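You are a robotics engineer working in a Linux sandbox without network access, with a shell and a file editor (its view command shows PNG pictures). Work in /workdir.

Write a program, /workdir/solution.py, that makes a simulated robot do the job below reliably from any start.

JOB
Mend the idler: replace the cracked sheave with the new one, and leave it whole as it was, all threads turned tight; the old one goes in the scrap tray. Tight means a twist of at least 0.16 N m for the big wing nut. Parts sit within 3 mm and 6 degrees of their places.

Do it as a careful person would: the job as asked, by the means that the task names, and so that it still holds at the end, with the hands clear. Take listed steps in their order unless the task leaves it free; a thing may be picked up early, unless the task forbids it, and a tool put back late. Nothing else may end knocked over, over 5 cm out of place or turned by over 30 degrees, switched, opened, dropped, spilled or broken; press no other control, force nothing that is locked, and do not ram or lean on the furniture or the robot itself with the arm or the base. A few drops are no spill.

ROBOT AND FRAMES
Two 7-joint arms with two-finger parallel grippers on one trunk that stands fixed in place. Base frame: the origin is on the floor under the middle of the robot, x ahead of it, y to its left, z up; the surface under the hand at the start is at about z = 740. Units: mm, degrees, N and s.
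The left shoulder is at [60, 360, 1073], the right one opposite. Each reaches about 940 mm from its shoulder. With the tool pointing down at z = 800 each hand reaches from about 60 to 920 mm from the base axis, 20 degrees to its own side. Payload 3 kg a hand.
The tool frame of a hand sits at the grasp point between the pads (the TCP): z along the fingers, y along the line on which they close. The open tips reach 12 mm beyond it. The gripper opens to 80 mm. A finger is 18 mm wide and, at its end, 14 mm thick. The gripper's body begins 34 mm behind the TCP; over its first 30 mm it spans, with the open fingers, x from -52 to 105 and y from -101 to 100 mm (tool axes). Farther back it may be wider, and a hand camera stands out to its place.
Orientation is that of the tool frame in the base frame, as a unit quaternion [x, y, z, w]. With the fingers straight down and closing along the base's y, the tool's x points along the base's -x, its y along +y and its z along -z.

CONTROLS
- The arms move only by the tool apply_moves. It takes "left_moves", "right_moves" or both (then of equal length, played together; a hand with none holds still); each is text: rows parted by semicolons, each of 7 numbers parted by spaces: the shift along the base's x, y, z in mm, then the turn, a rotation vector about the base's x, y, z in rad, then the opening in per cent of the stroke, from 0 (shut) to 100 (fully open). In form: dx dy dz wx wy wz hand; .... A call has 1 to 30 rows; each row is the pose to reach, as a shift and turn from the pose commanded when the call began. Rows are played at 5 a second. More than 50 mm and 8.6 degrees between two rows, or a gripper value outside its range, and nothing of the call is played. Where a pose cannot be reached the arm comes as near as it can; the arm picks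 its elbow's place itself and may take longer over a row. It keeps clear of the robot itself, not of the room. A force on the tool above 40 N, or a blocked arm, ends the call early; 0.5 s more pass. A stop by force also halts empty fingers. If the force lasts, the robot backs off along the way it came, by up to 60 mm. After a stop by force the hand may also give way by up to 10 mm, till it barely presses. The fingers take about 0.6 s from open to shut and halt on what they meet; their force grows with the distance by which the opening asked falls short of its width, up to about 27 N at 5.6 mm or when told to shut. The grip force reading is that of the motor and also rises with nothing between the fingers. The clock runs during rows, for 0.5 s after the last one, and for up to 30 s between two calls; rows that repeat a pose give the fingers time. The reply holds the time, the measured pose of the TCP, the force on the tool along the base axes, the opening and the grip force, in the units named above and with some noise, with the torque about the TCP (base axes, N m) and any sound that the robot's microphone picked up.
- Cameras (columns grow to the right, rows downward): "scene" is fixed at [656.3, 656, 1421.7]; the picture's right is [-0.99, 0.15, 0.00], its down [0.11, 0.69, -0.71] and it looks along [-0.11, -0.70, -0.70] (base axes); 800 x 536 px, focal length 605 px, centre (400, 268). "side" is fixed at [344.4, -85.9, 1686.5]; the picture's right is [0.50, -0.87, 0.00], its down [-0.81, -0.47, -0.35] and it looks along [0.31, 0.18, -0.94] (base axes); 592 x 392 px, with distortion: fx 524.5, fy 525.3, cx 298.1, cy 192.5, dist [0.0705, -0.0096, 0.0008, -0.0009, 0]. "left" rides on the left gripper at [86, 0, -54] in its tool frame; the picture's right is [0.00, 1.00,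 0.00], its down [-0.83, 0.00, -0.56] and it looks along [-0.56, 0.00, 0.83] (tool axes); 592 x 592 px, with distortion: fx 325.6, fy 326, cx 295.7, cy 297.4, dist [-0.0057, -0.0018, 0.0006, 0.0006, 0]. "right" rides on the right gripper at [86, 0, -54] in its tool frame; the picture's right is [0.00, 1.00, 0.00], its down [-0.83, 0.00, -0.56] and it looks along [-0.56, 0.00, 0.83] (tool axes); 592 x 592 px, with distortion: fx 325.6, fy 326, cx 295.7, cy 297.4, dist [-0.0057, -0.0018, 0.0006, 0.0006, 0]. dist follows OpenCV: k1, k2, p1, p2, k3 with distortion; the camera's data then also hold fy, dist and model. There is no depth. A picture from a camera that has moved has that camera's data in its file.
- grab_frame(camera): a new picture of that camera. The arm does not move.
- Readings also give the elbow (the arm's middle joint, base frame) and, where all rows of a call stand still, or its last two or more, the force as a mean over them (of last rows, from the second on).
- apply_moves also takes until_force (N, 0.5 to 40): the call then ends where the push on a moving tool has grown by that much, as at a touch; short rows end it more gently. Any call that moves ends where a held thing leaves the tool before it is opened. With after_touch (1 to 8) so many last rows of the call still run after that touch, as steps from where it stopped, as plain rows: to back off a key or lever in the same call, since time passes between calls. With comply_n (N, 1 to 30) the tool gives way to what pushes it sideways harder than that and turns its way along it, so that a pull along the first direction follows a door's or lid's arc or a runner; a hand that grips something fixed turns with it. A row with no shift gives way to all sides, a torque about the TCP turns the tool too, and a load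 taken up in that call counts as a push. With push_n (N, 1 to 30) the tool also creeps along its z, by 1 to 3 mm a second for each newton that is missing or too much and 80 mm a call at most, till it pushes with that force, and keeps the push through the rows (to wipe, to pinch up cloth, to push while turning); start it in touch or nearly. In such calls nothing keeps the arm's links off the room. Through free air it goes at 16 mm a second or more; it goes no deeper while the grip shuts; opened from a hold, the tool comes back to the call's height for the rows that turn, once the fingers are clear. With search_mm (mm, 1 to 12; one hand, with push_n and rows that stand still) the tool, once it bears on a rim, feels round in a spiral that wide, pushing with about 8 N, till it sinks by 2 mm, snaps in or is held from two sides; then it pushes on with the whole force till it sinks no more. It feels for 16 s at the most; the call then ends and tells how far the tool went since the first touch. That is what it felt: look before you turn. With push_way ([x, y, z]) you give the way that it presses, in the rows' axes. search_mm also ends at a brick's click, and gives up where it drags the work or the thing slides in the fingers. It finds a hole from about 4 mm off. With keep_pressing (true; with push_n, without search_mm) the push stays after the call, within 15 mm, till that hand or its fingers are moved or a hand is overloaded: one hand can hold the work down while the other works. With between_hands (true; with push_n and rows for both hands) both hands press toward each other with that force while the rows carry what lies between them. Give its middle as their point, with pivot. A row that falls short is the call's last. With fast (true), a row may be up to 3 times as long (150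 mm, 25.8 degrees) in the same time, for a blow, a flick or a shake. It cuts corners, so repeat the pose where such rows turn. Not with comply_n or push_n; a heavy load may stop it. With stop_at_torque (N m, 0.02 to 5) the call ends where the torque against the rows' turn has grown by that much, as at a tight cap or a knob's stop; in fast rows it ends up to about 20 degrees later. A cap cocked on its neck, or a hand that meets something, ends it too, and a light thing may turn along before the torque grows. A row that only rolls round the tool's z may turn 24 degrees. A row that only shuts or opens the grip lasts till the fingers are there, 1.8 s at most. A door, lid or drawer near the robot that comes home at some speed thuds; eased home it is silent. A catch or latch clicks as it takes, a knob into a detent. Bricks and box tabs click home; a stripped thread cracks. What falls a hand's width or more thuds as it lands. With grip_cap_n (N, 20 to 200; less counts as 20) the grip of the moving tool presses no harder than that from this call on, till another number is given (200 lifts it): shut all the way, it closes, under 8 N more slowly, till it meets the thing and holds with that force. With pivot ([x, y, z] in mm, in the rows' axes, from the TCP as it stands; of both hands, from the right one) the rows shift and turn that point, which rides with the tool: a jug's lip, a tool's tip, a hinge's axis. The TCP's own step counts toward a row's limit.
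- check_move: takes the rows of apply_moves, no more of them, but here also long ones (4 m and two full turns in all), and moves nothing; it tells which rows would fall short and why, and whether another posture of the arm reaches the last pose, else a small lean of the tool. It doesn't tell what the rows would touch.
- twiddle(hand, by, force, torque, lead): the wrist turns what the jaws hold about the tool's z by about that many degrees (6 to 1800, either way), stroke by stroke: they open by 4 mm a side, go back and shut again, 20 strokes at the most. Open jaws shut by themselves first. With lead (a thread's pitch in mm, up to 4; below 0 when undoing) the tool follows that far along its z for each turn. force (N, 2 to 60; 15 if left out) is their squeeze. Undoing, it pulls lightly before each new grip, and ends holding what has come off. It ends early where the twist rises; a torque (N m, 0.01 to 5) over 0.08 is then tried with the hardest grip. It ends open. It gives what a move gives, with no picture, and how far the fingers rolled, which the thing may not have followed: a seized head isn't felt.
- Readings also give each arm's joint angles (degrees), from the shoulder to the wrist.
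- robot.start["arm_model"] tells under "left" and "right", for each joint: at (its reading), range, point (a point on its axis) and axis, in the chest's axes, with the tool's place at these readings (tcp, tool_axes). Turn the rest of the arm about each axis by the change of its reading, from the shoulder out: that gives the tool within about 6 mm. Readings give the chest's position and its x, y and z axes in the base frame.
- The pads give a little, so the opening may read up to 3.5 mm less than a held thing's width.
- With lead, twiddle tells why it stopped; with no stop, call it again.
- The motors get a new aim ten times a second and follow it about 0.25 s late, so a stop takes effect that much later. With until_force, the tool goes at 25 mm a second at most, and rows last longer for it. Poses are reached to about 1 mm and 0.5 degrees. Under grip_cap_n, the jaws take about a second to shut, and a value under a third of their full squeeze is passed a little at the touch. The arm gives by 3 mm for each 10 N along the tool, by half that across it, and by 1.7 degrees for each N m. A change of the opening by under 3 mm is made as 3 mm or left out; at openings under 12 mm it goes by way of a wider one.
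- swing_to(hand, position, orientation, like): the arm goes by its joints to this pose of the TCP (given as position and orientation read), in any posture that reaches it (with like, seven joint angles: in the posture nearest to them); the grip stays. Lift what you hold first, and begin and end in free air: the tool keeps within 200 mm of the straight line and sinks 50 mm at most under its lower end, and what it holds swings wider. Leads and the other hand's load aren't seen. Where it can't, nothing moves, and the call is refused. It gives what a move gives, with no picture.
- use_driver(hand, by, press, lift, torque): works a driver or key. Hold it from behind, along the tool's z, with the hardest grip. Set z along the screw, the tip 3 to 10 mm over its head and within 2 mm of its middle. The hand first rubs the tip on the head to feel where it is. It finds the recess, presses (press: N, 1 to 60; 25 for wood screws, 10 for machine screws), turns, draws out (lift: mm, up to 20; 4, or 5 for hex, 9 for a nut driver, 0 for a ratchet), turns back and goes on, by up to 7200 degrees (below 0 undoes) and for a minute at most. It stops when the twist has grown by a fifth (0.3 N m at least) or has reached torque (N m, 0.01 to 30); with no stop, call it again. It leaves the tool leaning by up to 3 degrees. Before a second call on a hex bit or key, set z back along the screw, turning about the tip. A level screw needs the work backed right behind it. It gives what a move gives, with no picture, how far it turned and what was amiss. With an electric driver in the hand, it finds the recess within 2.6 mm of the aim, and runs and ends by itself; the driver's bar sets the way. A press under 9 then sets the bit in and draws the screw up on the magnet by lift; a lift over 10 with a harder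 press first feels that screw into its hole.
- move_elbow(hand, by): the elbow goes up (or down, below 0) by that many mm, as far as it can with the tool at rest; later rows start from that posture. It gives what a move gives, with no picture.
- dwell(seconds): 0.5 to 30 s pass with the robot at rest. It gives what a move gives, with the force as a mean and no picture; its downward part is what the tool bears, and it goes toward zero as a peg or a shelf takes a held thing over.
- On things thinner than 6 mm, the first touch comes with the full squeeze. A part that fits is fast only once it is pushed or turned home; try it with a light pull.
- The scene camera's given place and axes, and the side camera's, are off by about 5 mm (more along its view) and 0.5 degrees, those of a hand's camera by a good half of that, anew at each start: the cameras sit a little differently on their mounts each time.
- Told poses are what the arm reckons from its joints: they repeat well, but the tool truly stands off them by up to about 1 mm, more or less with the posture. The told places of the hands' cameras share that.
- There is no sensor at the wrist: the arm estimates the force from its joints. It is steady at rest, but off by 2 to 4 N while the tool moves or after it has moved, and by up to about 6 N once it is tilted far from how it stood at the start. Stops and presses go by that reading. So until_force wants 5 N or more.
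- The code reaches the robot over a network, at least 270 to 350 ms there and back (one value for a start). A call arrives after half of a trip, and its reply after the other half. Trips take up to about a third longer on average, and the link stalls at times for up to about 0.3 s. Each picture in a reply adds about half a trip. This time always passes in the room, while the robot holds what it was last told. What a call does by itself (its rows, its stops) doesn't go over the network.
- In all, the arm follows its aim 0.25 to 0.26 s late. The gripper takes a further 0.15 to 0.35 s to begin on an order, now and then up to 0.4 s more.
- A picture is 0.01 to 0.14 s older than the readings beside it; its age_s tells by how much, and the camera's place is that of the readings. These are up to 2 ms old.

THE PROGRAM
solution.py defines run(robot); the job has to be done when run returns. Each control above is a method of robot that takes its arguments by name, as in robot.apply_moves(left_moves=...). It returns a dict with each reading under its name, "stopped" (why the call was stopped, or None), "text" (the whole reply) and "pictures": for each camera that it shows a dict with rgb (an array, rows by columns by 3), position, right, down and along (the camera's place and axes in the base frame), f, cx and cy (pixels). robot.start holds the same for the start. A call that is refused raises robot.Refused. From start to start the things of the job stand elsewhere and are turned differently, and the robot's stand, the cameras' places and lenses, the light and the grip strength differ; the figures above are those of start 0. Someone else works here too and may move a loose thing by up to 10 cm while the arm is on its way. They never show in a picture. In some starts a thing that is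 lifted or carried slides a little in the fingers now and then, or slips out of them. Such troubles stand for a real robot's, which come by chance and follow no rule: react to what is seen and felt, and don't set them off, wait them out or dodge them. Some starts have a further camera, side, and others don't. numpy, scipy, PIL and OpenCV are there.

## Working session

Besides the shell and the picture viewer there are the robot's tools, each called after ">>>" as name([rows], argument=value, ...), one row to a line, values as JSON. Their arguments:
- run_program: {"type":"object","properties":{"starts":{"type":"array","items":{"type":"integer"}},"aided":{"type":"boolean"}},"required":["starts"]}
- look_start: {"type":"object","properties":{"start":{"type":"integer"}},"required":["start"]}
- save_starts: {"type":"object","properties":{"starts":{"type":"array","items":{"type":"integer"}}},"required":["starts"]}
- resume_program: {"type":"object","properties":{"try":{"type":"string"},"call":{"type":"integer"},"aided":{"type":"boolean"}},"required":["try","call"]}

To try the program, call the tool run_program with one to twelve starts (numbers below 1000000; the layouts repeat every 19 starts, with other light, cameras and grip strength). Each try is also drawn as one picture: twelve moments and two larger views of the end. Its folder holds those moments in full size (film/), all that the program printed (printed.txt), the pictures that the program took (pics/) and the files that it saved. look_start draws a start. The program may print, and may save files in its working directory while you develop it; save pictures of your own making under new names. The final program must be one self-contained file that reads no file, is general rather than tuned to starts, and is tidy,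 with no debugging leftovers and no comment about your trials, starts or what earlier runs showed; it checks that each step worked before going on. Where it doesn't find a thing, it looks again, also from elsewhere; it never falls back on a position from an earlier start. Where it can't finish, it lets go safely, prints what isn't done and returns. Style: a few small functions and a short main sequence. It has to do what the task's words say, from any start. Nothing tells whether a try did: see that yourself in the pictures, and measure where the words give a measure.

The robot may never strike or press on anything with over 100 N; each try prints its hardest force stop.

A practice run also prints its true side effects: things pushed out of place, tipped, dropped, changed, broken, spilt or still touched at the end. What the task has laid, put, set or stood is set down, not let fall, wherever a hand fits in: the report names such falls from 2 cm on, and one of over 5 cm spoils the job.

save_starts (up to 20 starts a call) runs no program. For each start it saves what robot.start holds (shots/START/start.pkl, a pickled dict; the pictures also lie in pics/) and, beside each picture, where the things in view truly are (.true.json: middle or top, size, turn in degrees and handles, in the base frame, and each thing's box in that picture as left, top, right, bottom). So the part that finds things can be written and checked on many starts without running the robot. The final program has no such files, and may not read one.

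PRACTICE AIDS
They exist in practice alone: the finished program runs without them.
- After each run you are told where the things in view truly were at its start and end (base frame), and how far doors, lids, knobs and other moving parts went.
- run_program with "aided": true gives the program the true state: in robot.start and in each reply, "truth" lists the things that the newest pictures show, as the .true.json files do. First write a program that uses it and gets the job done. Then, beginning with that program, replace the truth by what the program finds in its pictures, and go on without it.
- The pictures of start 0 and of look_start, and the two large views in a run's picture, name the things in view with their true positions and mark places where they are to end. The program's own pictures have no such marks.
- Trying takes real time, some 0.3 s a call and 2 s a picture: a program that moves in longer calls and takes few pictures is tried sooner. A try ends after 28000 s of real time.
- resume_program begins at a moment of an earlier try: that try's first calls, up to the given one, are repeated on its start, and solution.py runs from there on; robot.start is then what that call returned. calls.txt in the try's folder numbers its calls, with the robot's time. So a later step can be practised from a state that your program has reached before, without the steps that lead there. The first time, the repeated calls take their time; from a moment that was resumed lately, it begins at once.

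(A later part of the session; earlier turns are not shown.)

>>> run_program(starts=[0,1,2], aided=true)

```text
start 0: the program ran to its end; ended at 470 s after 243 calls; force stops 0; side effects: none; picture: runs/012_start0/film.png
truly, at the start (base frame, mm): idler foot middle [635.0, -3.0, 778.0], turned -30.0 degrees; sheave middle [719.0, -180.0, 759.0], turned 37.0 degrees; idler spacer middle [616.0, 8.0, 787.0], turned -30.0 degrees; yellow cable guard middle [637.0, -5.0, 796.0], turned -30.0 degrees; big wing nut middle [616.0, 8.0, 811.0], turned -30.0 degrees; cracked sheave middle [616.0, 8.0, 773.0], turned -30.0 degrees; scrap tray top [650.0, 255.0, 744.0], turned -90.0 degrees; sheave board middle [708.0, -218.0, 748.0], turned -69.0 degrees; scrap tray middle [650.0, 255.0, 755.0], turned -90.0 degrees; idler leaflet middle [865.0, 36.0, 885.0], turned -88.0 degrees
truly, at the end (base frame, mm): idler foot middle [634.0, -3.0, 778.0], turned -30.0 degrees; sheave middle [615.0, 7.0, 773.0], turned 37.0 degrees; idler spacer middle [615.0, 7.0, 787.0], turned -30.0 degrees; yellow cable guard middle [577.0, -142.0, 744.0], turned -30.0 degrees; big wing nut middle [508.0, -83.0, 751.0], turned 2.0 degrees; cracked sheave middle [650.0, 255.0, 753.0], turned -29.0 degrees; scrap tray top [650.0, 255.0, 744.0], turned -90.0 degrees; scrap tray middle [650.0, 255.0, 755.0], turned -90.0 degrees; sheave board middle [708.0, -218.0, 748.0], turned -69.0 degrees
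Stopped, as the spacer cannot be found. Not done: fit the spacer, fit the cable guard, fit the wing nut, tighten the wing nut, check the scrap tray.

start 1: the program ran to its end; ended at 497 s after 261 calls; force stops 0; side effects: none; picture: runs/012_start1/film.png
truly, at the start (base frame, mm): idler foot middle [735.0, 60.0, 778.0], turned -25.0 degrees; sheave middle [741.0, -119.0, 759.0], turned -25.0 degrees; idler spacer middle [715.0, 69.0, 787.0], turned -25.0 degrees; yellow cable guard middle [738.0, 58.0, 796.0], turned -25.0 degrees; big wing nut middle [715.0, 69.0, 811.0], turned -25.0 degrees; cracked sheave middle [715.0, 69.0, 773.0], turned -25.0 degrees; scrap tray top [700.0, 305.0, 744.0], turned -90.0 degrees; scrap tray middle [700.0, 305.0, 755.0], turned -90.0 degrees; sheave board middle [777.0, -108.0, 748.0], turned -93.0 degrees; idler leaflet middle [926.0, 211.0, 885.0], turned -89.0 degrees
truly, at the end (base frame, mm): idler foot middle [734.0, 60.0, 778.0], turned -25.0 degrees; sheave middle [714.0, 69.0, 773.0], turned -24.0 degrees; idler spacer middle [714.0, 69.0, 787.0], turned -15.0 degrees; yellow cable guard middle [598.0, 128.0, 744.0], turned -26.0 degrees; big wing nut middle [614.0, -30.0, 751.0], turned 1.0 degrees; cracked sheave middle [699.0, 305.0, 753.0], turned -26.0 degrees; scrap tray top [700.0, 305.0, 744.0], turned -90.0 degrees; scrap tray middle [700.0, 305.0, 755.0], turned -90.0 degrees
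fit the new sheave: the new sheave is not where it was; trying again
Stopped, as the spacer cannot be found. Not done: fit the spacer, fit the cable guard, fit the wing nut, tighten the wing nut, check the scrap tray.

start 2: the program ran to its end; ended at 459 s after 239 calls; force stops 0; side effects: none; picture: runs/012_start2/film.png
truly, at the start (base frame, mm): idler foot middle [734.0, 134.0, 778.0], turned -47.0 degrees; sheave middle [721.0, -18.0, 757.0], turned 124.0 degrees; idler spacer middle [719.0, 150.0, 787.0], turned -47.0 degrees; yellow cable guard middle [736.0, 132.0, 796.0], turned -47.0 degrees; big wing nut middle [719.0, 150.0, 811.0], turned -47.0 degrees; cracked sheave middle [719.0, 150.0, 773.0], turned -47.0 degrees; scrap tray top [700.0, 355.0, 744.0], turned -90.0 degrees; sheave board middle [766.0, -75.0, 748.0], turned -89.0 degrees; idler leaflet middle [915.0, 119.0, 885.0], turned -90.0 degrees; scrap tray middle [700.0, 355.0, 755.0], turned -90.0 degrees
truly, at the end (base frame, mm): idler foot middle [734.0, 134.0, 778.0], turned -47.0 degrees; sheave middle [719.0, 150.0, 773.0], turned 123.0 degrees; idler spacer middle [719.0, 150.0, 787.0], turned -46.0 degrees; yellow cable guard middle [611.0, 226.0, 744.0], turned -47.0 degrees; big wing nut middle [595.0, 78.0, 751.0], turned 1.0 degrees; cracked sheave middle [699.0, 355.0, 753.0], turned -47.0 degrees; scrap tray top [700.0, 355.0, 744.0], turned -90.0 degrees; scrap tray middle [700.0, 355.0, 755.0], turned -90.0 degrees
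Stopped, as the spacer cannot be found. Not done: fit the spacer, fit the cable guard, fit the wing nut, tighten the wing nut, check the scrap tray.
```

```bash
cd /workdir && ls runs/012_start0 && grep -v '^  go\|^  pic' runs/012_start0/log.txt | cut -c1-260
```

```text
calls.txt
film
film.png
log.txt
pics
printed.txt
shots.pkl
solution.py
== find the idler
  hint idler 0.47 [615.2 4.1 740.0 y-30.0 t0.0,0.0]
find idler 0.59 [613.4 10.1 744.4 y-29.7 t0.0,0.0] err [-2.47  2.22  4.37] tyaw -30.0 ttilt 0
== set up the left camera
calibrate left 0.62 [616.8 5.9 743.5 y-29.9 t0.0,0.0]
idler 0.62 [617.7 6.1 740.0 y-29.9 t0.0,0.0] err [ 1.77 -1.88  0.  ] tyaw -30.0 ttilt 0
idler 0.57 [615.5 7.4 740.0 y-29.9 t0.0,0.0] err [-0.4  -0.58  0.  ] tyaw -30.0 ttilt 0
idler 0.57 [615.3 7.4 740.0 y-29.9 t0.0,0.0] err [-0.59 -0.56  0.  ] tyaw -30.0 ttilt 0
idler 0.49 [615.3 7.5 740.0 y-30.0 t0.0,0.0] err [-0.68 -0.46  0.  ] tyaw -30.0 ttilt 0
correction left [ 1.08 -2.85  2.01] [0.09 0.15 0.24]
== set up the right camera
calibrate right 0.64 [613.3 10.1 744.7 y-29.8 t0.0,0.0]
idler 0.64 [614.5 10.1 740.0 y-29.8 t0.0,0.0] err [-1.37  2.22  0.  ] tyaw -30.0 ttilt 0
idler 0.60 [615.2 7.8 740.0 y-29.7 t0.0,0.0] err [-0.67 -0.07  0.  ] tyaw -30.0 ttilt 0
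idler 0.50 [615.2 7.8 740.0 y-29.7 t0.0,0.0] err [-0.7  -0.07  0.  ] tyaw -30.0 ttilt 0
idler 0.51 [615.2 7.8 740.0 y-29.7 t0.0,0.0] err [-0.65 -0.05  0.  ] tyaw -30.0 ttilt 0
correction right [-1.64 -1.5   4.71] [-0.16 -0.2  -0.11]
== unscrew the wing nut
find idler 0.59 [615.1 7.8 739.9 y-29.8 t0.0,0.0] err [-0.76 -0.08 -0.12] tyaw -30.0 ttilt 0
idler 0.59 [615.1 7.8 740.0 y-29.8 t0.0,0.0] err [-0.8  -0.08  0.  ] tyaw -30.0 ttilt 0
on stud wing nut 0.56 [-0.0 -0.1 60.3 y-0.2 t0.3,0.7]
idler 0.53 [615.1 8.1 740.0 y-29.8 t0.0,0.0] err [-0.79  0.13  0.  ] tyaw -30.0 ttilt 0
== take off the wing nut
== take off the cable guard
find idler 0.65 [614.4 7.5 739.6 y-29.5 t0.0,0.0] err [-0.43 -0.33 -0.39] tyaw -30.0 ttilt 0
idler 0.65 [614.4 7.5 740.0 y-29.5 t0.0,0.0] err [-0.48 -0.32  0.  ] tyaw -30.0 ttilt 0
on stud cable guard 0.77 [0.0 0.1 51.6 y-0.1 t-0.3,-0.8]
grip cable guard [636.2 -4.7 804.6 y-29.6 t0.0,0.0] intrusion -18.7
pick cable guard 0.81 [614.7 7.8 791.6 y-29.5 t-0.7,-0.6] err [-0.62  0.45 -0.22] tyaw -30.0 ttilt 1
== take off the spacer
find idler 0.70 [614.6 7.6 739.7 y-29.5 t0.0,0.0] err [-0.24 -0.21 -0.26] tyaw -30.0 ttilt 0
idler 0.70 [614.6 7.6 740.0 y-29.5 t0.0,0.0] err [-0.27 -0.21  0.  ] tyaw -30.0 ttilt 0
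on stud spacer 0.64 [-0.0 -0.1 42.1 y-0.0 t-0.8,0.0]
grip spacer [614.6 7.6 796.1 y0.0 t0.0,0.0] intrusion -13.9
pick spacer 0.51 [614.2 7.7 782.1 y-29.5 t-0.7,0.4] err [-0.87 -0.26  0.07] tyaw -30.0 ttilt 0
== scrap the cracked sheave
  hint scrap tray 0.75 [647.0 255.0 740.0 y90.0 t0.0,0.0]
find scrap tray 0.84 [649.5 254.5 739.2 y89.9 t0.0,0.0] err [-0.53 -0.55 -0.78] tyaw -90.0 ttilt 0
find idler 0.69 [615.0 7.3 739.8 y-29.8 t0.0,0.0] err [ 0.14 -0.66 -0.24] tyaw -30.0 ttilt 0
idler 0.68 [615.0 7.2 740.0 y-29.8 t0.0,0.0] err [ 0.09 -0.67  0.  ] tyaw -30.0 ttilt 0
on stud cracked sheave 0.67 [0.1 0.1 23.8 y0.0 t-0.4,-0.5]
grip cracked sheave [615.1 7.3 784.8 y0.0 t0.0,0.0] intrusion -2.6
pick cracked sheave 0.63 [614.7 7.4 763.8 y-29.8 t-0.6,-0.2] err [-0.39 -0.67 -0.16] tyaw -30.0 ttilt 0
== scrap the cracked sheave
find scrap tray 0.85 [649.3 254.6 739.4 y89.9 t0.0,0.0] err [-0.7  -0.43 -0.61] tyaw -90.0 ttilt 0
find cracked sheave 0.85 [650.2 254.7 743.5 y0.0 t-0.4,0.6] err [ 0.09 -0.21 -0.52] tyaw -29.0 ttilt 0
== fit the new sheave
  hint new sheave 0.62 [724.1 -176.0 740.0 y-0.0 t0.0,0.0]
find new sheave 0.91 [718.5 -179.9 750.4 y0.0 t-0.7,-0.8] err [-0.63 -0.05  0.38] tyaw 37.0 ttilt 0
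grip new sheave [718.5 -179.9 771.4 y0.0 t0.0,0.0] intrusion -9.4
pick new sheave 0.88 [718.3 -179.7 750.4 y0.0 t-0.7,-0.8] err [-0.78  0.16  0.38] tyaw 37.0 ttilt 0
grip new sheave [615.0 7.2 785.0 y-0.0 t0.0,0.0] intrusion -2.8
idler 0.55 [614.3 7.6 740.0 y-29.5 t0.0,0.0] err [-0.53 -0.27  0.  ] tyaw -30.0 ttilt 0
in hand new sheave 0.61 [0.0 -0.0 -21.4 y0.0 t-0.4,-0.1] | free 0.63 [0.7 -0.0 -21.9 y0.0 t-1.2,-0.1] | was [0.0 0.0 -21.0 y-0.0 t0.0,0.0] err [-1.2  -0.18  0.76] tyaw 37.0 ttilt 0
in hand new sheave 0.61 [0.3 -0.0 -21.6 y0.0 t-0.8,-0.2] | free 0.63 [0.8 -0.0 -22.0 y0.0 t-1.5,-0.2] | was [0.0 -0.0 -21.4 y0.0 t-0.4,-0.1] err [-0.33  0.01  0.44] tyaw 38.0 ttilt 1
== fit the new sheave
find idler 0.71 [614.6 7.7 739.7 y-29.5 t0.0,0.0] err [-0.24 -0.17 -0.26] tyaw -30.0 ttilt 0
idler 0.70 [614.6 7.7 740.0 y-29.5 t0.0,0.0] err [-0.3  -0.12  0.  ] tyaw -30.0 ttilt 0
on stud new sheave 0.74 [0.4 0.1 24.2 y0.0 t-0.2,-0.5]
== fit the spacer
find spacer 0.82 [506.8 81.8 738.8 y-0.0 t-0.8,-0.1] err [-0.28 -0.25 -1.16] tyaw -30.0 ttilt 0
grip spacer [506.8 81.8 752.8 y-0.0 t0.0,0.0] intrusion -29.2
pick spacer 0.80 [507.5 81.9 738.9 y-0.0 t-0.8,-0.1] err [ 0.43 -0.08 -1.15] tyaw -30.0 ttilt 0
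grip spacer [614.6 7.7 796.0 y0.0 t0.0,0.0] intrusion -2.5
idler 0.67 [615.3 7.2 740.0 y-30.0 t0.0,0.0] err [ 0.4  -0.84  0.  ] tyaw -30.0 ttilt 0
in hand spacer 0.65 [0.7 0.2 -14.0 y-0.0 t-0.4,0.0] | free 0.71 [2.9 0.1 -15.1 y-0.0 t-2.2,0.3] | was [0.0 0.0 -14.0 y-0.0 t0.0,0.0] err [ 1.06  0.03 -0.63] tyaw -30.0 ttilt 0
in hand spacer 0.69 [2.8 0.2 -15.0 y-0.0 t-2.3,0.2] | free 0.69 [3.0 0.2 -15.1 y0.0 t-2.6,-0.1] | was [2.9 0.1 -15.1 y-0.0 t-2.2,0.3] err [ 2.94 -0.57 -1.8 ] tyaw -30.0 ttilt 2
== fit the spacer
find idler 0.72 [614.8 7.6 739.9 y-29.5 t0.0,0.0] err [-0.1  -0.23 -0.12] tyaw -30.0 ttilt 0
idler 0.72 [614.7 7.6 740.0 y-29.5 t0.0,0.0] err [-0.11 -0.24  0.  ] tyaw -30.0 ttilt 0
on stud spacer 0.32 [-0.0 0.0 48.1 y0.0 t0.3,0.2]
find spacer 0.33 [593.2 18.7 753.4 y63.6 t64.6,-23.9] err [-17.27   9.64 -32.89] tyaw -30.0 ttilt 0
  hint spacer 0.49 [506.1 -82.0 740.0 y-0.0 t0.0,0.0]
find spacer 0.38 [511.2 -84.2 731.9 y0.2 t6.1,4.0] err [-103.22  -90.81  -50.12] tyaw -30.0 ttilt 0
  hint spacer 0.30 [598.2 49.5 751.0 y159.1 t36.0,54.0]
find spacer 0.29 [554.4 9.9 752.8 y62.6 t60.6,-28.9] err [-56.23   0.52 -33.78] tyaw -30.0 ttilt 0
  hint spacer 0.29 [669.1 -70.8 751.0 y159.1 t36.0,54.0]
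find spacer 0.35 [659.9 -74.0 774.8 y-27.7 t29.2,60.7]DOWN err [ 47.34 -76.6  -12.48] tyaw -30.0 ttilt 0
  hint spacer 0.52 [504.9 -83.4 740.0 y-0.0 t0.0,0.0]
find spacer 0.37 [513.2 -84.4 737.9 y-0.1 t-7.6,1.6] err [-102.49  -91.28  -44.15] tyaw -30.0 ttilt 0
  hint spacer 0.41 [622.0 -10.2 740.0 y-0.0 t0.0,0.0]
find spacer 0.24 [620.8 -7.6 771.7 y-158.7 t20.3,-69.0]DOWN err [  7.59 -19.28 -15.77] tyaw -30.0 ttilt 0
  hint spacer 0.37 [831.1 -198.5 751.0 y161.6 t48.0,42.0]
find spacer 0.23 [800.8 -61.1 738.9 y83.4 t81.0,-4.6] err [190.7  -68.52 -47.43] tyaw -30.0 ttilt 0
  hint spacer 0.48 [672.6 -46.1 751.0 y161.6 t48.0,42.0]
find spacer 0.30 [622.5 -2.8 761.4 y-159.7 t25.8,-64.2]DOWN err [  9.64 -14.33 -25.65] tyaw -30.0 ttilt 0
  hint spacer 0.45 [505.8 -82.2 740.0 y-0.0 t0.0,0.0]
find spacer 0.21 [605.9 -154.4 738.0 y72.5 t74.6,-14.4] err [  -4.26 -162.62  -48.49] tyaw -30.0 ttilt 0
  hint spacer 0.43 [672.6 8.5 751.0 y18.4 t48.0,-42.0]
find spacer 0.23 [618.6 21.2 745.0 y-0.1 t-3.1,0.2] err [  3.32  14.23 -36.98] tyaw -30.0 ttilt 0
```

```bash
cd /workdir && grep -v '^  go\|^  pic' runs/012_start1/log.txt | cut -c1-260; echo; echo;  grep -v '^  go\|^  pic' runs/012_start2/log.txt | cut -c1-260
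```

```text
== find the idler
  hint idler 0.45 [707.7 66.5 740.0 y-25.0 t0.0,0.0]
find idler 0.57 [718.8 67.2 736.0 y-25.6 t0.0,0.0] err [ 3.67 -2.26 -4.02] tyaw -25.0 ttilt 0
== set up the left camera
calibrate left 0.65 [718.8 67.2 736.6 y-25.7 t0.0,0.0]
idler 0.65 [717.9 67.4 740.0 y-25.7 t0.0,0.0] err [ 2.74 -2.1   0.  ] tyaw -25.0 ttilt 0
idler 0.56 [715.5 68.5 740.0 y-25.6 t0.0,0.0] err [ 0.34 -1.    0.  ] tyaw -25.0 ttilt 0
idler 0.56 [715.5 68.6 740.0 y-25.6 t0.0,0.0] err [ 0.3  -0.95  0.  ] tyaw -25.0 ttilt 0
idler 0.51 [715.5 68.6 740.0 y-25.7 t0.0,0.0] err [ 0.28 -0.9   0.  ] tyaw -25.0 ttilt 0
correction left [ 0.5  -0.07 -4.92] [0.17 0.24 0.16]
== set up the right camera
calibrate right 0.60 [713.4 71.1 736.4 y-25.6 t0.0,0.0]
idler 0.60 [712.7 71.2 740.0 y-25.6 t0.0,0.0] err [-2.45  1.71  0.  ] tyaw -25.0 ttilt 0
idler 0.60 [714.9 69.1 740.0 y-25.6 t0.0,0.0] err [-0.26 -0.36  0.  ] tyaw -25.0 ttilt 0
idler 0.47 [714.8 68.9 740.0 y-25.4 t0.0,0.0] err [-0.34 -0.52  0.  ] tyaw -25.0 ttilt 0
idler 0.47 [714.8 68.9 740.0 y-25.3 t0.0,0.0] err [-0.28 -0.48  0.  ] tyaw -25.0 ttilt 0
correction right [-1.47  2.44 -2.28] [-0.29 -0.19 -0.21]
== unscrew the wing nut
find idler 0.56 [715.4 68.6 739.9 y-25.6 t0.0,0.0] err [ 0.21 -0.95 -0.1 ] tyaw -25.0 ttilt 0
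idler 0.55 [715.3 68.6 740.0 y-25.7 t0.0,0.0] err [ 0.17 -0.95  0.  ] tyaw -25.0 ttilt 0
on stud wing nut 0.52 [0.1 -0.3 60.7 y-0.6 t0.1,0.5]
idler 0.56 [715.0 68.6 740.0 y-25.7 t0.0,0.0] err [-0.17 -0.98  0.  ] tyaw -25.0 ttilt 0
== take off the wing nut
== take off the cable guard
find idler 0.66 [715.1 68.8 739.8 y-25.7 t0.0,0.0] err [-0.1  -0.72 -0.23] tyaw -25.0 ttilt 0
idler 0.66 [715.0 68.8 740.0 y-25.7 t0.0,0.0] err [-0.17 -0.73  0.  ] tyaw -25.0 ttilt 0
on stud cable guard 0.81 [0.0 0.0 51.8 y-0.0 t-0.5,-0.4]
grip cable guard [737.6 58.0 804.8 y-25.7 t0.0,0.0] intrusion -18.8
pick cable guard 0.79 [715.0 68.8 791.8 y-25.7 t-0.6,-0.1] err [ 0.52 -0.1  -0.01] tyaw -25.0 ttilt 1
== take off the spacer
find idler 0.66 [715.2 68.8 739.6 y-25.7 t0.0,0.0] err [ 0.02 -0.75 -0.41] tyaw -25.0 ttilt 0
idler 0.65 [715.1 68.8 740.0 y-25.8 t0.0,0.0] err [-0.07 -0.75  0.  ] tyaw -25.0 ttilt 0
on stud spacer 0.59 [0.1 -0.1 41.7 y0.0 t-0.0,-1.3]
grip spacer [715.1 68.7 795.7 y0.0 t0.0,0.0] intrusion -13.5
pick spacer 0.49 [714.9 68.7 781.7 y-25.8 t-0.6,-1.2] err [-0.16 -0.42 -0.28] tyaw -25.0 ttilt 0
== scrap the cracked sheave
  hint scrap tray 0.78 [699.4 303.4 740.0 y90.0 t0.0,0.0]
find scrap tray 0.84 [699.8 304.4 739.9 y89.8 t0.0,0.0] err [-0.19 -0.57 -0.14] tyaw -90.0 ttilt 0
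find idler 0.68 [715.3 68.8 739.6 y-25.7 t0.0,0.0] err [ 0.11 -0.79 -0.41] tyaw -25.0 ttilt 0
idler 0.66 [715.2 68.8 740.0 y-25.8 t0.0,0.0] err [ 0.03 -0.8   0.  ] tyaw -25.0 ttilt 0
on stud cracked sheave 0.69 [0.1 0.1 23.5 y0.0 t-0.1,-0.6]
grip cracked sheave [715.3 68.8 784.5 y0.0 t0.0,0.0] intrusion -2.3
pick cracked sheave 0.64 [715.3 68.6 763.5 y-25.8 t-0.4,-0.5] err [ 0.27 -0.44 -0.48] tyaw -25.0 ttilt 0
== scrap the cracked sheave
find scrap tray 0.85 [700.0 304.5 739.6 y89.8 t0.0,0.0] err [-0.05 -0.5  -0.43] tyaw -90.0 ttilt 0
find cracked sheave 0.83 [699.0 304.3 743.8 y-0.0 t0.3,0.3] err [ 0.07 -0.64 -0.22] tyaw -26.0 ttilt 0
== fit the new sheave
  hint new sheave 0.66 [748.1 -117.9 740.0 y-0.0 t0.0,0.0]
find new sheave 0.90 [740.5 -119.0 750.4 y-0.0 t-0.2,-0.1] err [-0.49 -0.03  0.36] tyaw -25.0 ttilt 0
grip new sheave [740.5 -119.0 771.4 y0.0 t0.0,0.0] intrusion -9.4
pick new sheave 0.89 [740.3 -119.2 750.4 y-0.0 t-0.2,-0.1] err [-0.7  -0.19  0.36] tyaw -25.0 ttilt 0
== fit the new sheave
find new sheave 0.92 [636.9 -113.8 739.7 y-0.0 t-0.6,0.0] err [ 0.85 -0.83 -0.3 ] tyaw -25.0 ttilt 0
grip new sheave [636.9 -113.8 760.7 y0.0 t0.0,0.0] intrusion -14.1
pick new sheave 0.03 [635.9 -114.3 739.7 y-0.0 t-0.6,0.0] err [53.78  6.71 -0.31] tyaw -24.0 ttilt 0
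SETBACK the new sheave is not where it was
== fit the new sheave
find new sheave 0.94 [582.2 -121.8 740.1 y-0.0 t0.1,-0.0] err [ 0.19 -0.8   0.13] tyaw -24.0 ttilt 0
grip new sheave [582.2 -121.8 761.1 y0.0 t0.0,0.0] intrusion -15.7
pick new sheave 0.91 [582.0 -121.9 740.1 y-0.0 t0.1,-0.0] err [ 0.05 -0.91  0.13] tyaw -24.0 ttilt 0
grip new sheave [715.2 68.8 785.0 y0.0 t0.0,0.0] intrusion -2.8
idler 0.52 [714.3 68.8 740.0 y-25.7 t0.0,0.0] err [-0.91 -0.75  0.  ] tyaw -25.0 ttilt 0
in hand new sheave 0.64 [0.4 0.1 -21.1 y0.0 t-0.5,-0.0] | free 0.67 [1.2 0.1 -21.8 y-0.0 t-1.8,0.0] | was [0.0 0.0 -21.0 y-0.0 t0.0,0.0] err [-0.13 -0.9   0.9 ] tyaw -25.0 ttilt 0
in hand new sheave 0.64 [0.6 0.1 -21.3 y0.0 t-0.8,-0.1] | free 0.65 [1.2 0.1 -21.8 y0.0 t-1.6,-0.1] | was [0.4 0.1 -21.1 y0.0 t-0.5,-0.0] err [-0.38 -0.86 -0.2 ] tyaw -25.0 ttilt 1
== fit the new sheave
find idler 0.66 [715.2 68.8 740.2 y-25.7 t0.0,0.0] err [ 0.04 -0.74  0.24] tyaw -25.0 ttilt 0
idler 0.65 [715.3 68.8 740.0 y-25.7 t0.0,0.0] err [ 0.09 -0.73  0.  ] tyaw -25.0 ttilt 0
on stud new sheave 0.77 [0.2 -0.2 24.5 y-0.0 t-0.0,0.0]
== fit the spacer
find spacer 0.82 [564.5 38.4 739.4 y0.0 t1.3,0.7] err [ 0.63 -0.53 -0.64] tyaw -25.0 ttilt 0
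grip spacer [564.5 38.4 753.4 y0.0 t0.0,0.0] intrusion -25.6
pick spacer 0.77 [564.6 38.5 739.4 y0.0 t1.3,0.7] err [ 0.75 -0.48 -0.64] tyaw -25.0 ttilt 0
grip spacer [715.3 68.8 796.0 y-0.0 t0.0,0.0] intrusion -2.4
idler 0.69 [715.3 68.6 740.0 y-25.7 t0.0,0.0] err [ 0.14 -0.94  0.  ] tyaw -25.0 ttilt 0
in hand spacer 0.50 [0.1 -0.0 -14.0 y0.0 t-0.2,-0.0] | free 0.59 [2.8 0.0 -15.6 y-0.0 t-2.2,0.0] | was [0.0 0.0 -14.0 y-0.0 t0.0,0.0] err [ 0.91 -0.19 -0.68] tyaw -25.0 ttilt 0
in hand spacer 0.65 [2.8 0.0 -15.6 y0.0 t-2.3,-0.0] | free 0.65 [3.4 0.1 -15.9 y0.0 t-2.7,-0.3] | was [2.8 0.0 -15.6 y-0.0 t-2.2,0.0] err [ 3.01 -0.4  -2.48] tyaw -25.0 ttilt 2
== fit the spacer
find idler 0.67 [714.7 68.9 739.6 y-25.6 t0.0,0.0] err [ 0.53 -0.62 -0.42] tyaw -25.0 ttilt 0
idler 0.66 [714.5 68.9 740.0 y-25.6 t0.0,0.0] err [ 0.38 -0.64  0.  ] tyaw -25.0 ttilt 0
on stud spacer 0.43 [0.1 -0.3 42.1 y0.0 t-0.1,-1.7]
find spacer 0.26 [710.9 42.3 770.8 y167.0 t8.4,81.4] err [ -2.34 -21.8  -16.07] tyaw -15.0 ttilt 0
  hint spacer 0.38 [613.2 -30.8 740.0 y-0.0 t0.0,0.0]
find spacer 0.20 [723.9 -58.5 767.2 y171.9 t3.0,83.0] err [  10.17 -122.54  -19.28] tyaw -15.0 ttilt 0
  hint spacer 0.35 [755.1 125.6 751.0 y63.4 t60.0,-30.0]
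find spacer 0.20 [715.2 68.3 771.7 y0.0 t0.9,1.6] err [  1.31  -0.51 -10.34] tyaw -15.0 ttilt 0
  hint spacer 0.34 [772.0 68.5 751.0 y18.4 t48.0,-42.0]
find spacer 0.21 [718.7 69.6 769.8 y-0.0 t-4.8,0.8] err [  4.28   0.67 -12.26] tyaw -15.0 ttilt 0
  hint spacer 0.44 [614.0 -30.0 740.0 y-0.0 t0.0,0.0]
find spacer 0.23 [620.8 -23.6 740.1 y13.9 t21.5,-68.3] err [-91.37 -97.21 -46.66] tyaw -15.0 ttilt 0
  hint spacer 0.42 [738.8 58.0 740.0 y-0.0 t0.0,0.0]
find spacer 0.21 [718.6 51.9 769.1 y-166.5 t17.5,-72.5]DOWN err [  6.13 -21.85 -17.98] tyaw -15.0 ttilt 0
  hint spacer 0.32 [862.2 273.7 751.0 y135.0 t84.0,-6.0]
find spacer 0.37 [854.8 290.4 754.2 y94.6 t78.6,2.4] err [145.69 221.58 -31.81] tyaw -15.0 ttilt 0
  hint spacer 0.46 [788.2 16.5 751.0 y159.1 t36.0,54.0]
find spacer 0.14 [714.0 88.3 777.0 y38.0 t41.1,-48.6] err [ 3.32 15.59 -9.69] tyaw -15.0 ttilt 0
  hint spacer 0.37 [692.5 111.7 751.0 y159.1 t36.0,54.0]
find spacer 0.31 [657.3 68.7 744.5 y-118.0 t64.4,-25.6]DOWN err [-52.23  -2.47 -42.54] tyaw -15.0 ttilt 0
  hint spacer 0.36 [772.0 72.5 751.0 y18.4 t48.0,-42.0]
find spacer 0.20 [852.8 2.2 772.3 y-13.9 t8.1,81.9]DOWN err [139.54 -61.89 -14.7 ] tyaw -15.0 ttilt 0


== find the idler
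  hint idler 0.47 [718.7 149.6 740.0 y-45.0 t0.0,0.0]
find idler 0.59 [724.1 146.6 736.9 y-46.7 t0.0,0.0] err [ 5.19 -3.39 -3.13] tyaw -47.0 ttilt 0
== set up the left camera
calibrate left 0.65 [723.9 146.8 736.8 y-46.6 t0.0,0.0]
idler 0.65 [723.3 146.7 740.0 y-46.6 t0.0,0.0] err [ 4.4 -3.3  0. ] tyaw -47.0 ttilt 0
idler 0.58 [719.5 150.0 740.0 y-46.6 t0.0,0.0] err [0.67 0.04 0.  ] tyaw -47.0 ttilt 0
idler 0.58 [719.5 150.0 740.0 y-46.6 t0.0,0.0] err [ 0.58 -0.02  0.  ] tyaw -47.0 ttilt 0
idler 0.50 [719.6 150.0 740.0 y-46.5 t0.0,0.0] err [0.69 0.06 0.  ] tyaw -47.0 ttilt 0
correction left [ 3.67 -1.48 -5.15] [ 0.1  -0.11 -0.14]
== set up the right camera
calibrate right 0.51 [715.5 148.3 746.2 y-47.3 t0.0,0.0]
idler 0.51 [716.9 148.3 740.0 y-47.3 t0.0,0.0] err [-2.13 -1.84  0.  ] tyaw -47.0 ttilt 0
idler 0.52 [718.6 149.2 740.0 y-47.5 t0.0,0.0] err [-0.54 -0.98  0.  ] tyaw -47.0 ttilt 0
idler 0.51 [718.9 149.3 740.0 y-47.4 t0.0,0.0] err [-0.25 -0.86  0.  ] tyaw -47.0 ttilt 0
idler 0.47 [718.6 149.5 740.0 y-47.3 t0.0,0.0] err [-0.47 -0.64  0.  ] tyaw -47.0 ttilt 0
correction right [ 0.4  -1.3   6.67] [-0.1   0.25  0.06]
== unscrew the wing nut
find idler 0.56 [719.7 149.9 740.1 y-46.7 t0.0,0.0] err [ 0.82 -0.07  0.15] tyaw -47.0 ttilt 0
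idler 0.56 [719.8 149.9 740.0 y-46.6 t0.0,0.0] err [ 0.86 -0.09  0.  ] tyaw -47.0 ttilt 0
on stud wing nut 0.45 [-0.0 0.0 59.7 y-0.4 t-0.4,0.3]
idler 0.56 [720.0 150.3 740.0 y-46.7 t0.0,0.0] err [1.06 0.32 0.  ] tyaw -47.0 ttilt 0
== take off the wing nut
== take off the cable guard
find idler 0.66 [719.5 150.0 739.9 y-46.6 t0.0,0.0] err [ 0.62  0.03 -0.07] tyaw -47.0 ttilt 0
idler 0.66 [719.5 150.0 740.0 y-46.6 t0.0,0.0] err [0.6  0.04 0.  ] tyaw -47.0 ttilt 0
on stud cable guard 0.79 [0.0 0.2 51.7 y-0.1 t-0.4,-1.1]
grip cable guard [736.8 131.9 804.7 y-46.7 t0.0,0.0] intrusion -18.7
pick cable guard 0.79 [720.0 150.1 791.7 y-46.6 t-1.1,-0.5] err [ 1.09 -0.11 -0.08] tyaw -47.0 ttilt 1
== take off the spacer
find idler 0.66 [719.6 149.9 739.8 y-46.6 t0.0,0.0] err [ 0.72 -0.09 -0.2 ] tyaw -47.0 ttilt 0
idler 0.65 [719.6 149.9 740.0 y-46.7 t0.0,0.0] err [ 0.72 -0.09  0.  ] tyaw -47.0 ttilt 0
on stud spacer 0.55 [-0.0 0.1 41.0 y-0.0 t0.4,-1.1]
grip spacer [719.7 150.0 795.0 y0.0 t0.0,0.0] intrusion -12.8
pick spacer 0.50 [719.9 150.4 781.0 y-46.7 t-0.5,-1.0] err [ 0.86  0.35 -0.97] tyaw -47.0 ttilt 0
== scrap the cracked sheave
  hint scrap tray 0.81 [697.4 353.4 740.0 y90.0 t0.0,0.0]
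find scrap tray 0.84 [700.0 354.8 739.8 y90.5 t0.0,0.0] err [-0.01 -0.17 -0.16] tyaw -90.0 ttilt 0
find idler 0.70 [719.6 150.0 740.1 y-46.6 t0.0,0.0] err [0.7  0.05 0.12] tyaw -47.0 ttilt 0
idler 0.69 [719.6 150.0 740.0 y-46.6 t0.0,0.0] err [0.72 0.06 0.  ] tyaw -47.0 ttilt 0
on stud cracked sheave 0.69 [0.1 0.0 24.1 y0.0 t-0.7,-0.8]
grip cracked sheave [719.7 150.0 785.1 y-0.0 t0.0,0.0] intrusion -2.9
pick cracked sheave 0.65 [719.8 150.3 764.1 y-46.6 t-1.0,-0.1] err [0.68 0.28 0.13] tyaw -47.0 ttilt 0
== scrap the cracked sheave
find scrap tray 0.83 [700.4 354.8 739.6 y90.4 t0.0,0.0] err [ 0.37 -0.17 -0.41] tyaw -90.0 ttilt 0
find cracked sheave 0.85 [699.9 354.1 744.0 y-0.0 t-1.0,0.2] err [ 0.7  -0.82 -0.02] tyaw -47.0 ttilt 0
== fit the new sheave
  hint new sheave 0.55 [726.9 -13.1 740.0 y-0.0 t0.0,0.0]
find new sheave 0.78 [722.2 -20.8 749.1 y-2.7 t-6.1,14.6] err [ 0.2  -0.53  0.73] tyaw 124.0 ttilt 18
grip new sheave [719.9 -15.5 769.3 y0.1 t-6.1,14.6] intrusion -12.1
pick new sheave 0.64 [722.6 -20.1 748.9 y-2.7 t-6.1,14.6] err [0.59 0.21 0.58] tyaw 124.0 ttilt 18
grip new sheave [719.6 150.0 785.0 y-0.0 t0.0,0.0] intrusion -2.8
idler 0.63 [719.7 150.2 740.0 y-46.5 t0.0,0.0] err [0.86 0.21 0.  ] tyaw -47.0 ttilt 0
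in hand new sheave 0.38 [0.5 0.3 -20.9 y-0.0 t-0.2,0.2] | free 0.65 [-0.2 -0.7 -21.9 y0.5 t4.5,4.0] | was [0.0 0.0 -21.0 y-0.0 t0.0,0.0] err [1.15 0.51 0.73] tyaw 123.0 ttilt 7
in hand new sheave 0.64 [-0.2 -0.8 -21.9 y0.5 t4.5,4.0] | free 0.64 [-0.2 -0.8 -21.9 y0.5 t4.5,3.9] | was [-0.2 -0.7 -21.9 y0.5 t4.5,4.0] err [ 0.97  0.11 -0.21] tyaw 123.0 ttilt 2
== fit the new sheave
find idler 0.69 [719.5 149.9 740.0 y-46.6 t0.0,0.0] err [ 0.6  -0.12  0.04] tyaw -47.0 ttilt 0
idler 0.69 [719.5 149.9 740.0 y-46.6 t0.0,0.0] err [ 0.61 -0.12  0.  ] tyaw -47.0 ttilt 0
on stud new sheave 0.76 [0.3 -0.3 23.9 y0.0 t-0.5,-0.6]
== fit the spacer
find spacer 0.84 [624.8 -9.3 738.9 y-0.0 t-0.3,0.2] err [ 0.77 -0.32 -1.1 ] tyaw -47.0 ttilt 0
grip spacer [624.8 -9.3 752.9 y0.0 t0.0,0.0] intrusion -25.1
pick spacer 0.84 [625.3 -9.1 738.9 y-0.0 t-0.3,0.2] err [ 1.31 -0.04 -1.1 ] tyaw -47.0 ttilt 0
grip spacer [719.5 149.9 796.0 y0.0 t0.0,0.0] intrusion -2.9
idler 0.70 [719.6 149.9 740.0 y-46.5 t0.0,0.0] err [ 0.76 -0.05  0.  ] tyaw -47.0 ttilt 0
in hand spacer 0.67 [0.4 0.1 -14.0 y0.0 t-0.5,-0.0] | free 0.71 [2.5 0.1 -15.3 y-0.0 t-2.7,0.1] | was [0.0 0.0 -14.0 y-0.0 t0.0,0.0] err [ 2.47  0.1  -1.47] tyaw -46.0 ttilt 0
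in hand spacer 0.61 [0.3 0.1 -14.0 y-0.0 t-0.8,0.0] | free 0.63 [2.8 0.1 -15.4 y-0.0 t-3.1,0.1] | was [0.4 0.1 -14.0 y0.0 t-0.5,-0.0] err [ 2.11  0.35 -0.9 ] tyaw -46.0 ttilt 0
== fit the spacer
find idler 0.70 [719.7 149.8 740.1 y-46.5 t0.0,0.0] err [ 0.84 -0.19  0.15] tyaw -47.0 ttilt 0
idler 0.69 [719.7 149.8 740.0 y-46.5 t0.0,0.0] err [ 0.88 -0.19  0.  ] tyaw -47.0 ttilt 0
on stud spacer 0.40 [-0.1 0.3 48.3 y-0.0 t-0.6,0.3]
find spacer 0.21 [726.9 150.4 766.1 y0.0 t3.0,-0.6] err [  8.17   0.32 -15.92] tyaw -46.0 ttilt 0
  hint spacer 0.45 [595.5 80.0 740.0 y-0.0 t0.0,0.0]
find spacer 0.38 [600.8 78.0 738.8 y0.1 t-7.1,0.1] err [-118.82  -72.03  -43.28] tyaw -46.0 ttilt 0
  hint spacer 0.40 [771.7 136.5 751.0 y18.4 t48.0,-42.0]
find spacer 0.29 [848.8 204.6 747.5 y96.8 t78.9,8.1] err [134.75  55.27 -38.84] tyaw -46.0 ttilt 0
  hint spacer 0.35 [728.0 147.6 740.0 y-0.0 t0.0,0.0]
find spacer 0.25 [737.7 139.5 755.0 y-141.0 t39.8,-48.6]DOWN err [ 21.9  -14.26 -32.79] tyaw -46.0 ttilt 0
  hint spacer 0.44 [742.0 152.0 740.0 y-0.0 t0.0,0.0]
find spacer 0.18 [729.5 148.7 767.0 y23.3 t24.4,-65.5] err [ 12.54  -5.84 -19.86] tyaw -46.0 ttilt 0
  hint spacer 0.43 [596.0 80.1 740.0 y-0.0 t0.0,0.0]
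find spacer 0.35 [601.5 78.1 735.9 y-0.0 t-8.0,1.0] err [-118.23  -71.83  -46.11] tyaw -46.0 ttilt 0
  hint spacer 0.38 [763.8 105.1 751.0 y169.8 t12.0,78.0]
find spacer 0.18 [849.0 188.8 755.1 y56.9 t55.7,-34.3] err [134.09  36.   -31.81] tyaw -46.0 ttilt 0
  hint spacer 0.48 [785.9 85.7 751.0 y159.1 t36.0,54.0]
find spacer 0.23 [791.5 81.4 752.0 y44.9 t37.8,-41.6] err [ 75.53 -71.91 -32.89] tyaw -46.0 ttilt 0
  hint spacer 0.39 [667.1 148.8 751.0 y159.1 t36.0,54.0]
find spacer 0.38 [662.1 169.1 750.4 y38.6 t43.3,-46.7] err [-53.45  15.49 -36.54] tyaw -46.0 ttilt 0
  hint spacer 0.35 [597.2 76.8 740.0 y-0.0 t0.0,0.0]
find spacer 0.40 [601.0 78.0 738.0 y0.1 t-7.3,-1.1] err [-118.65  -72.14  -44.04] tyaw -46.0 ttilt 0
```

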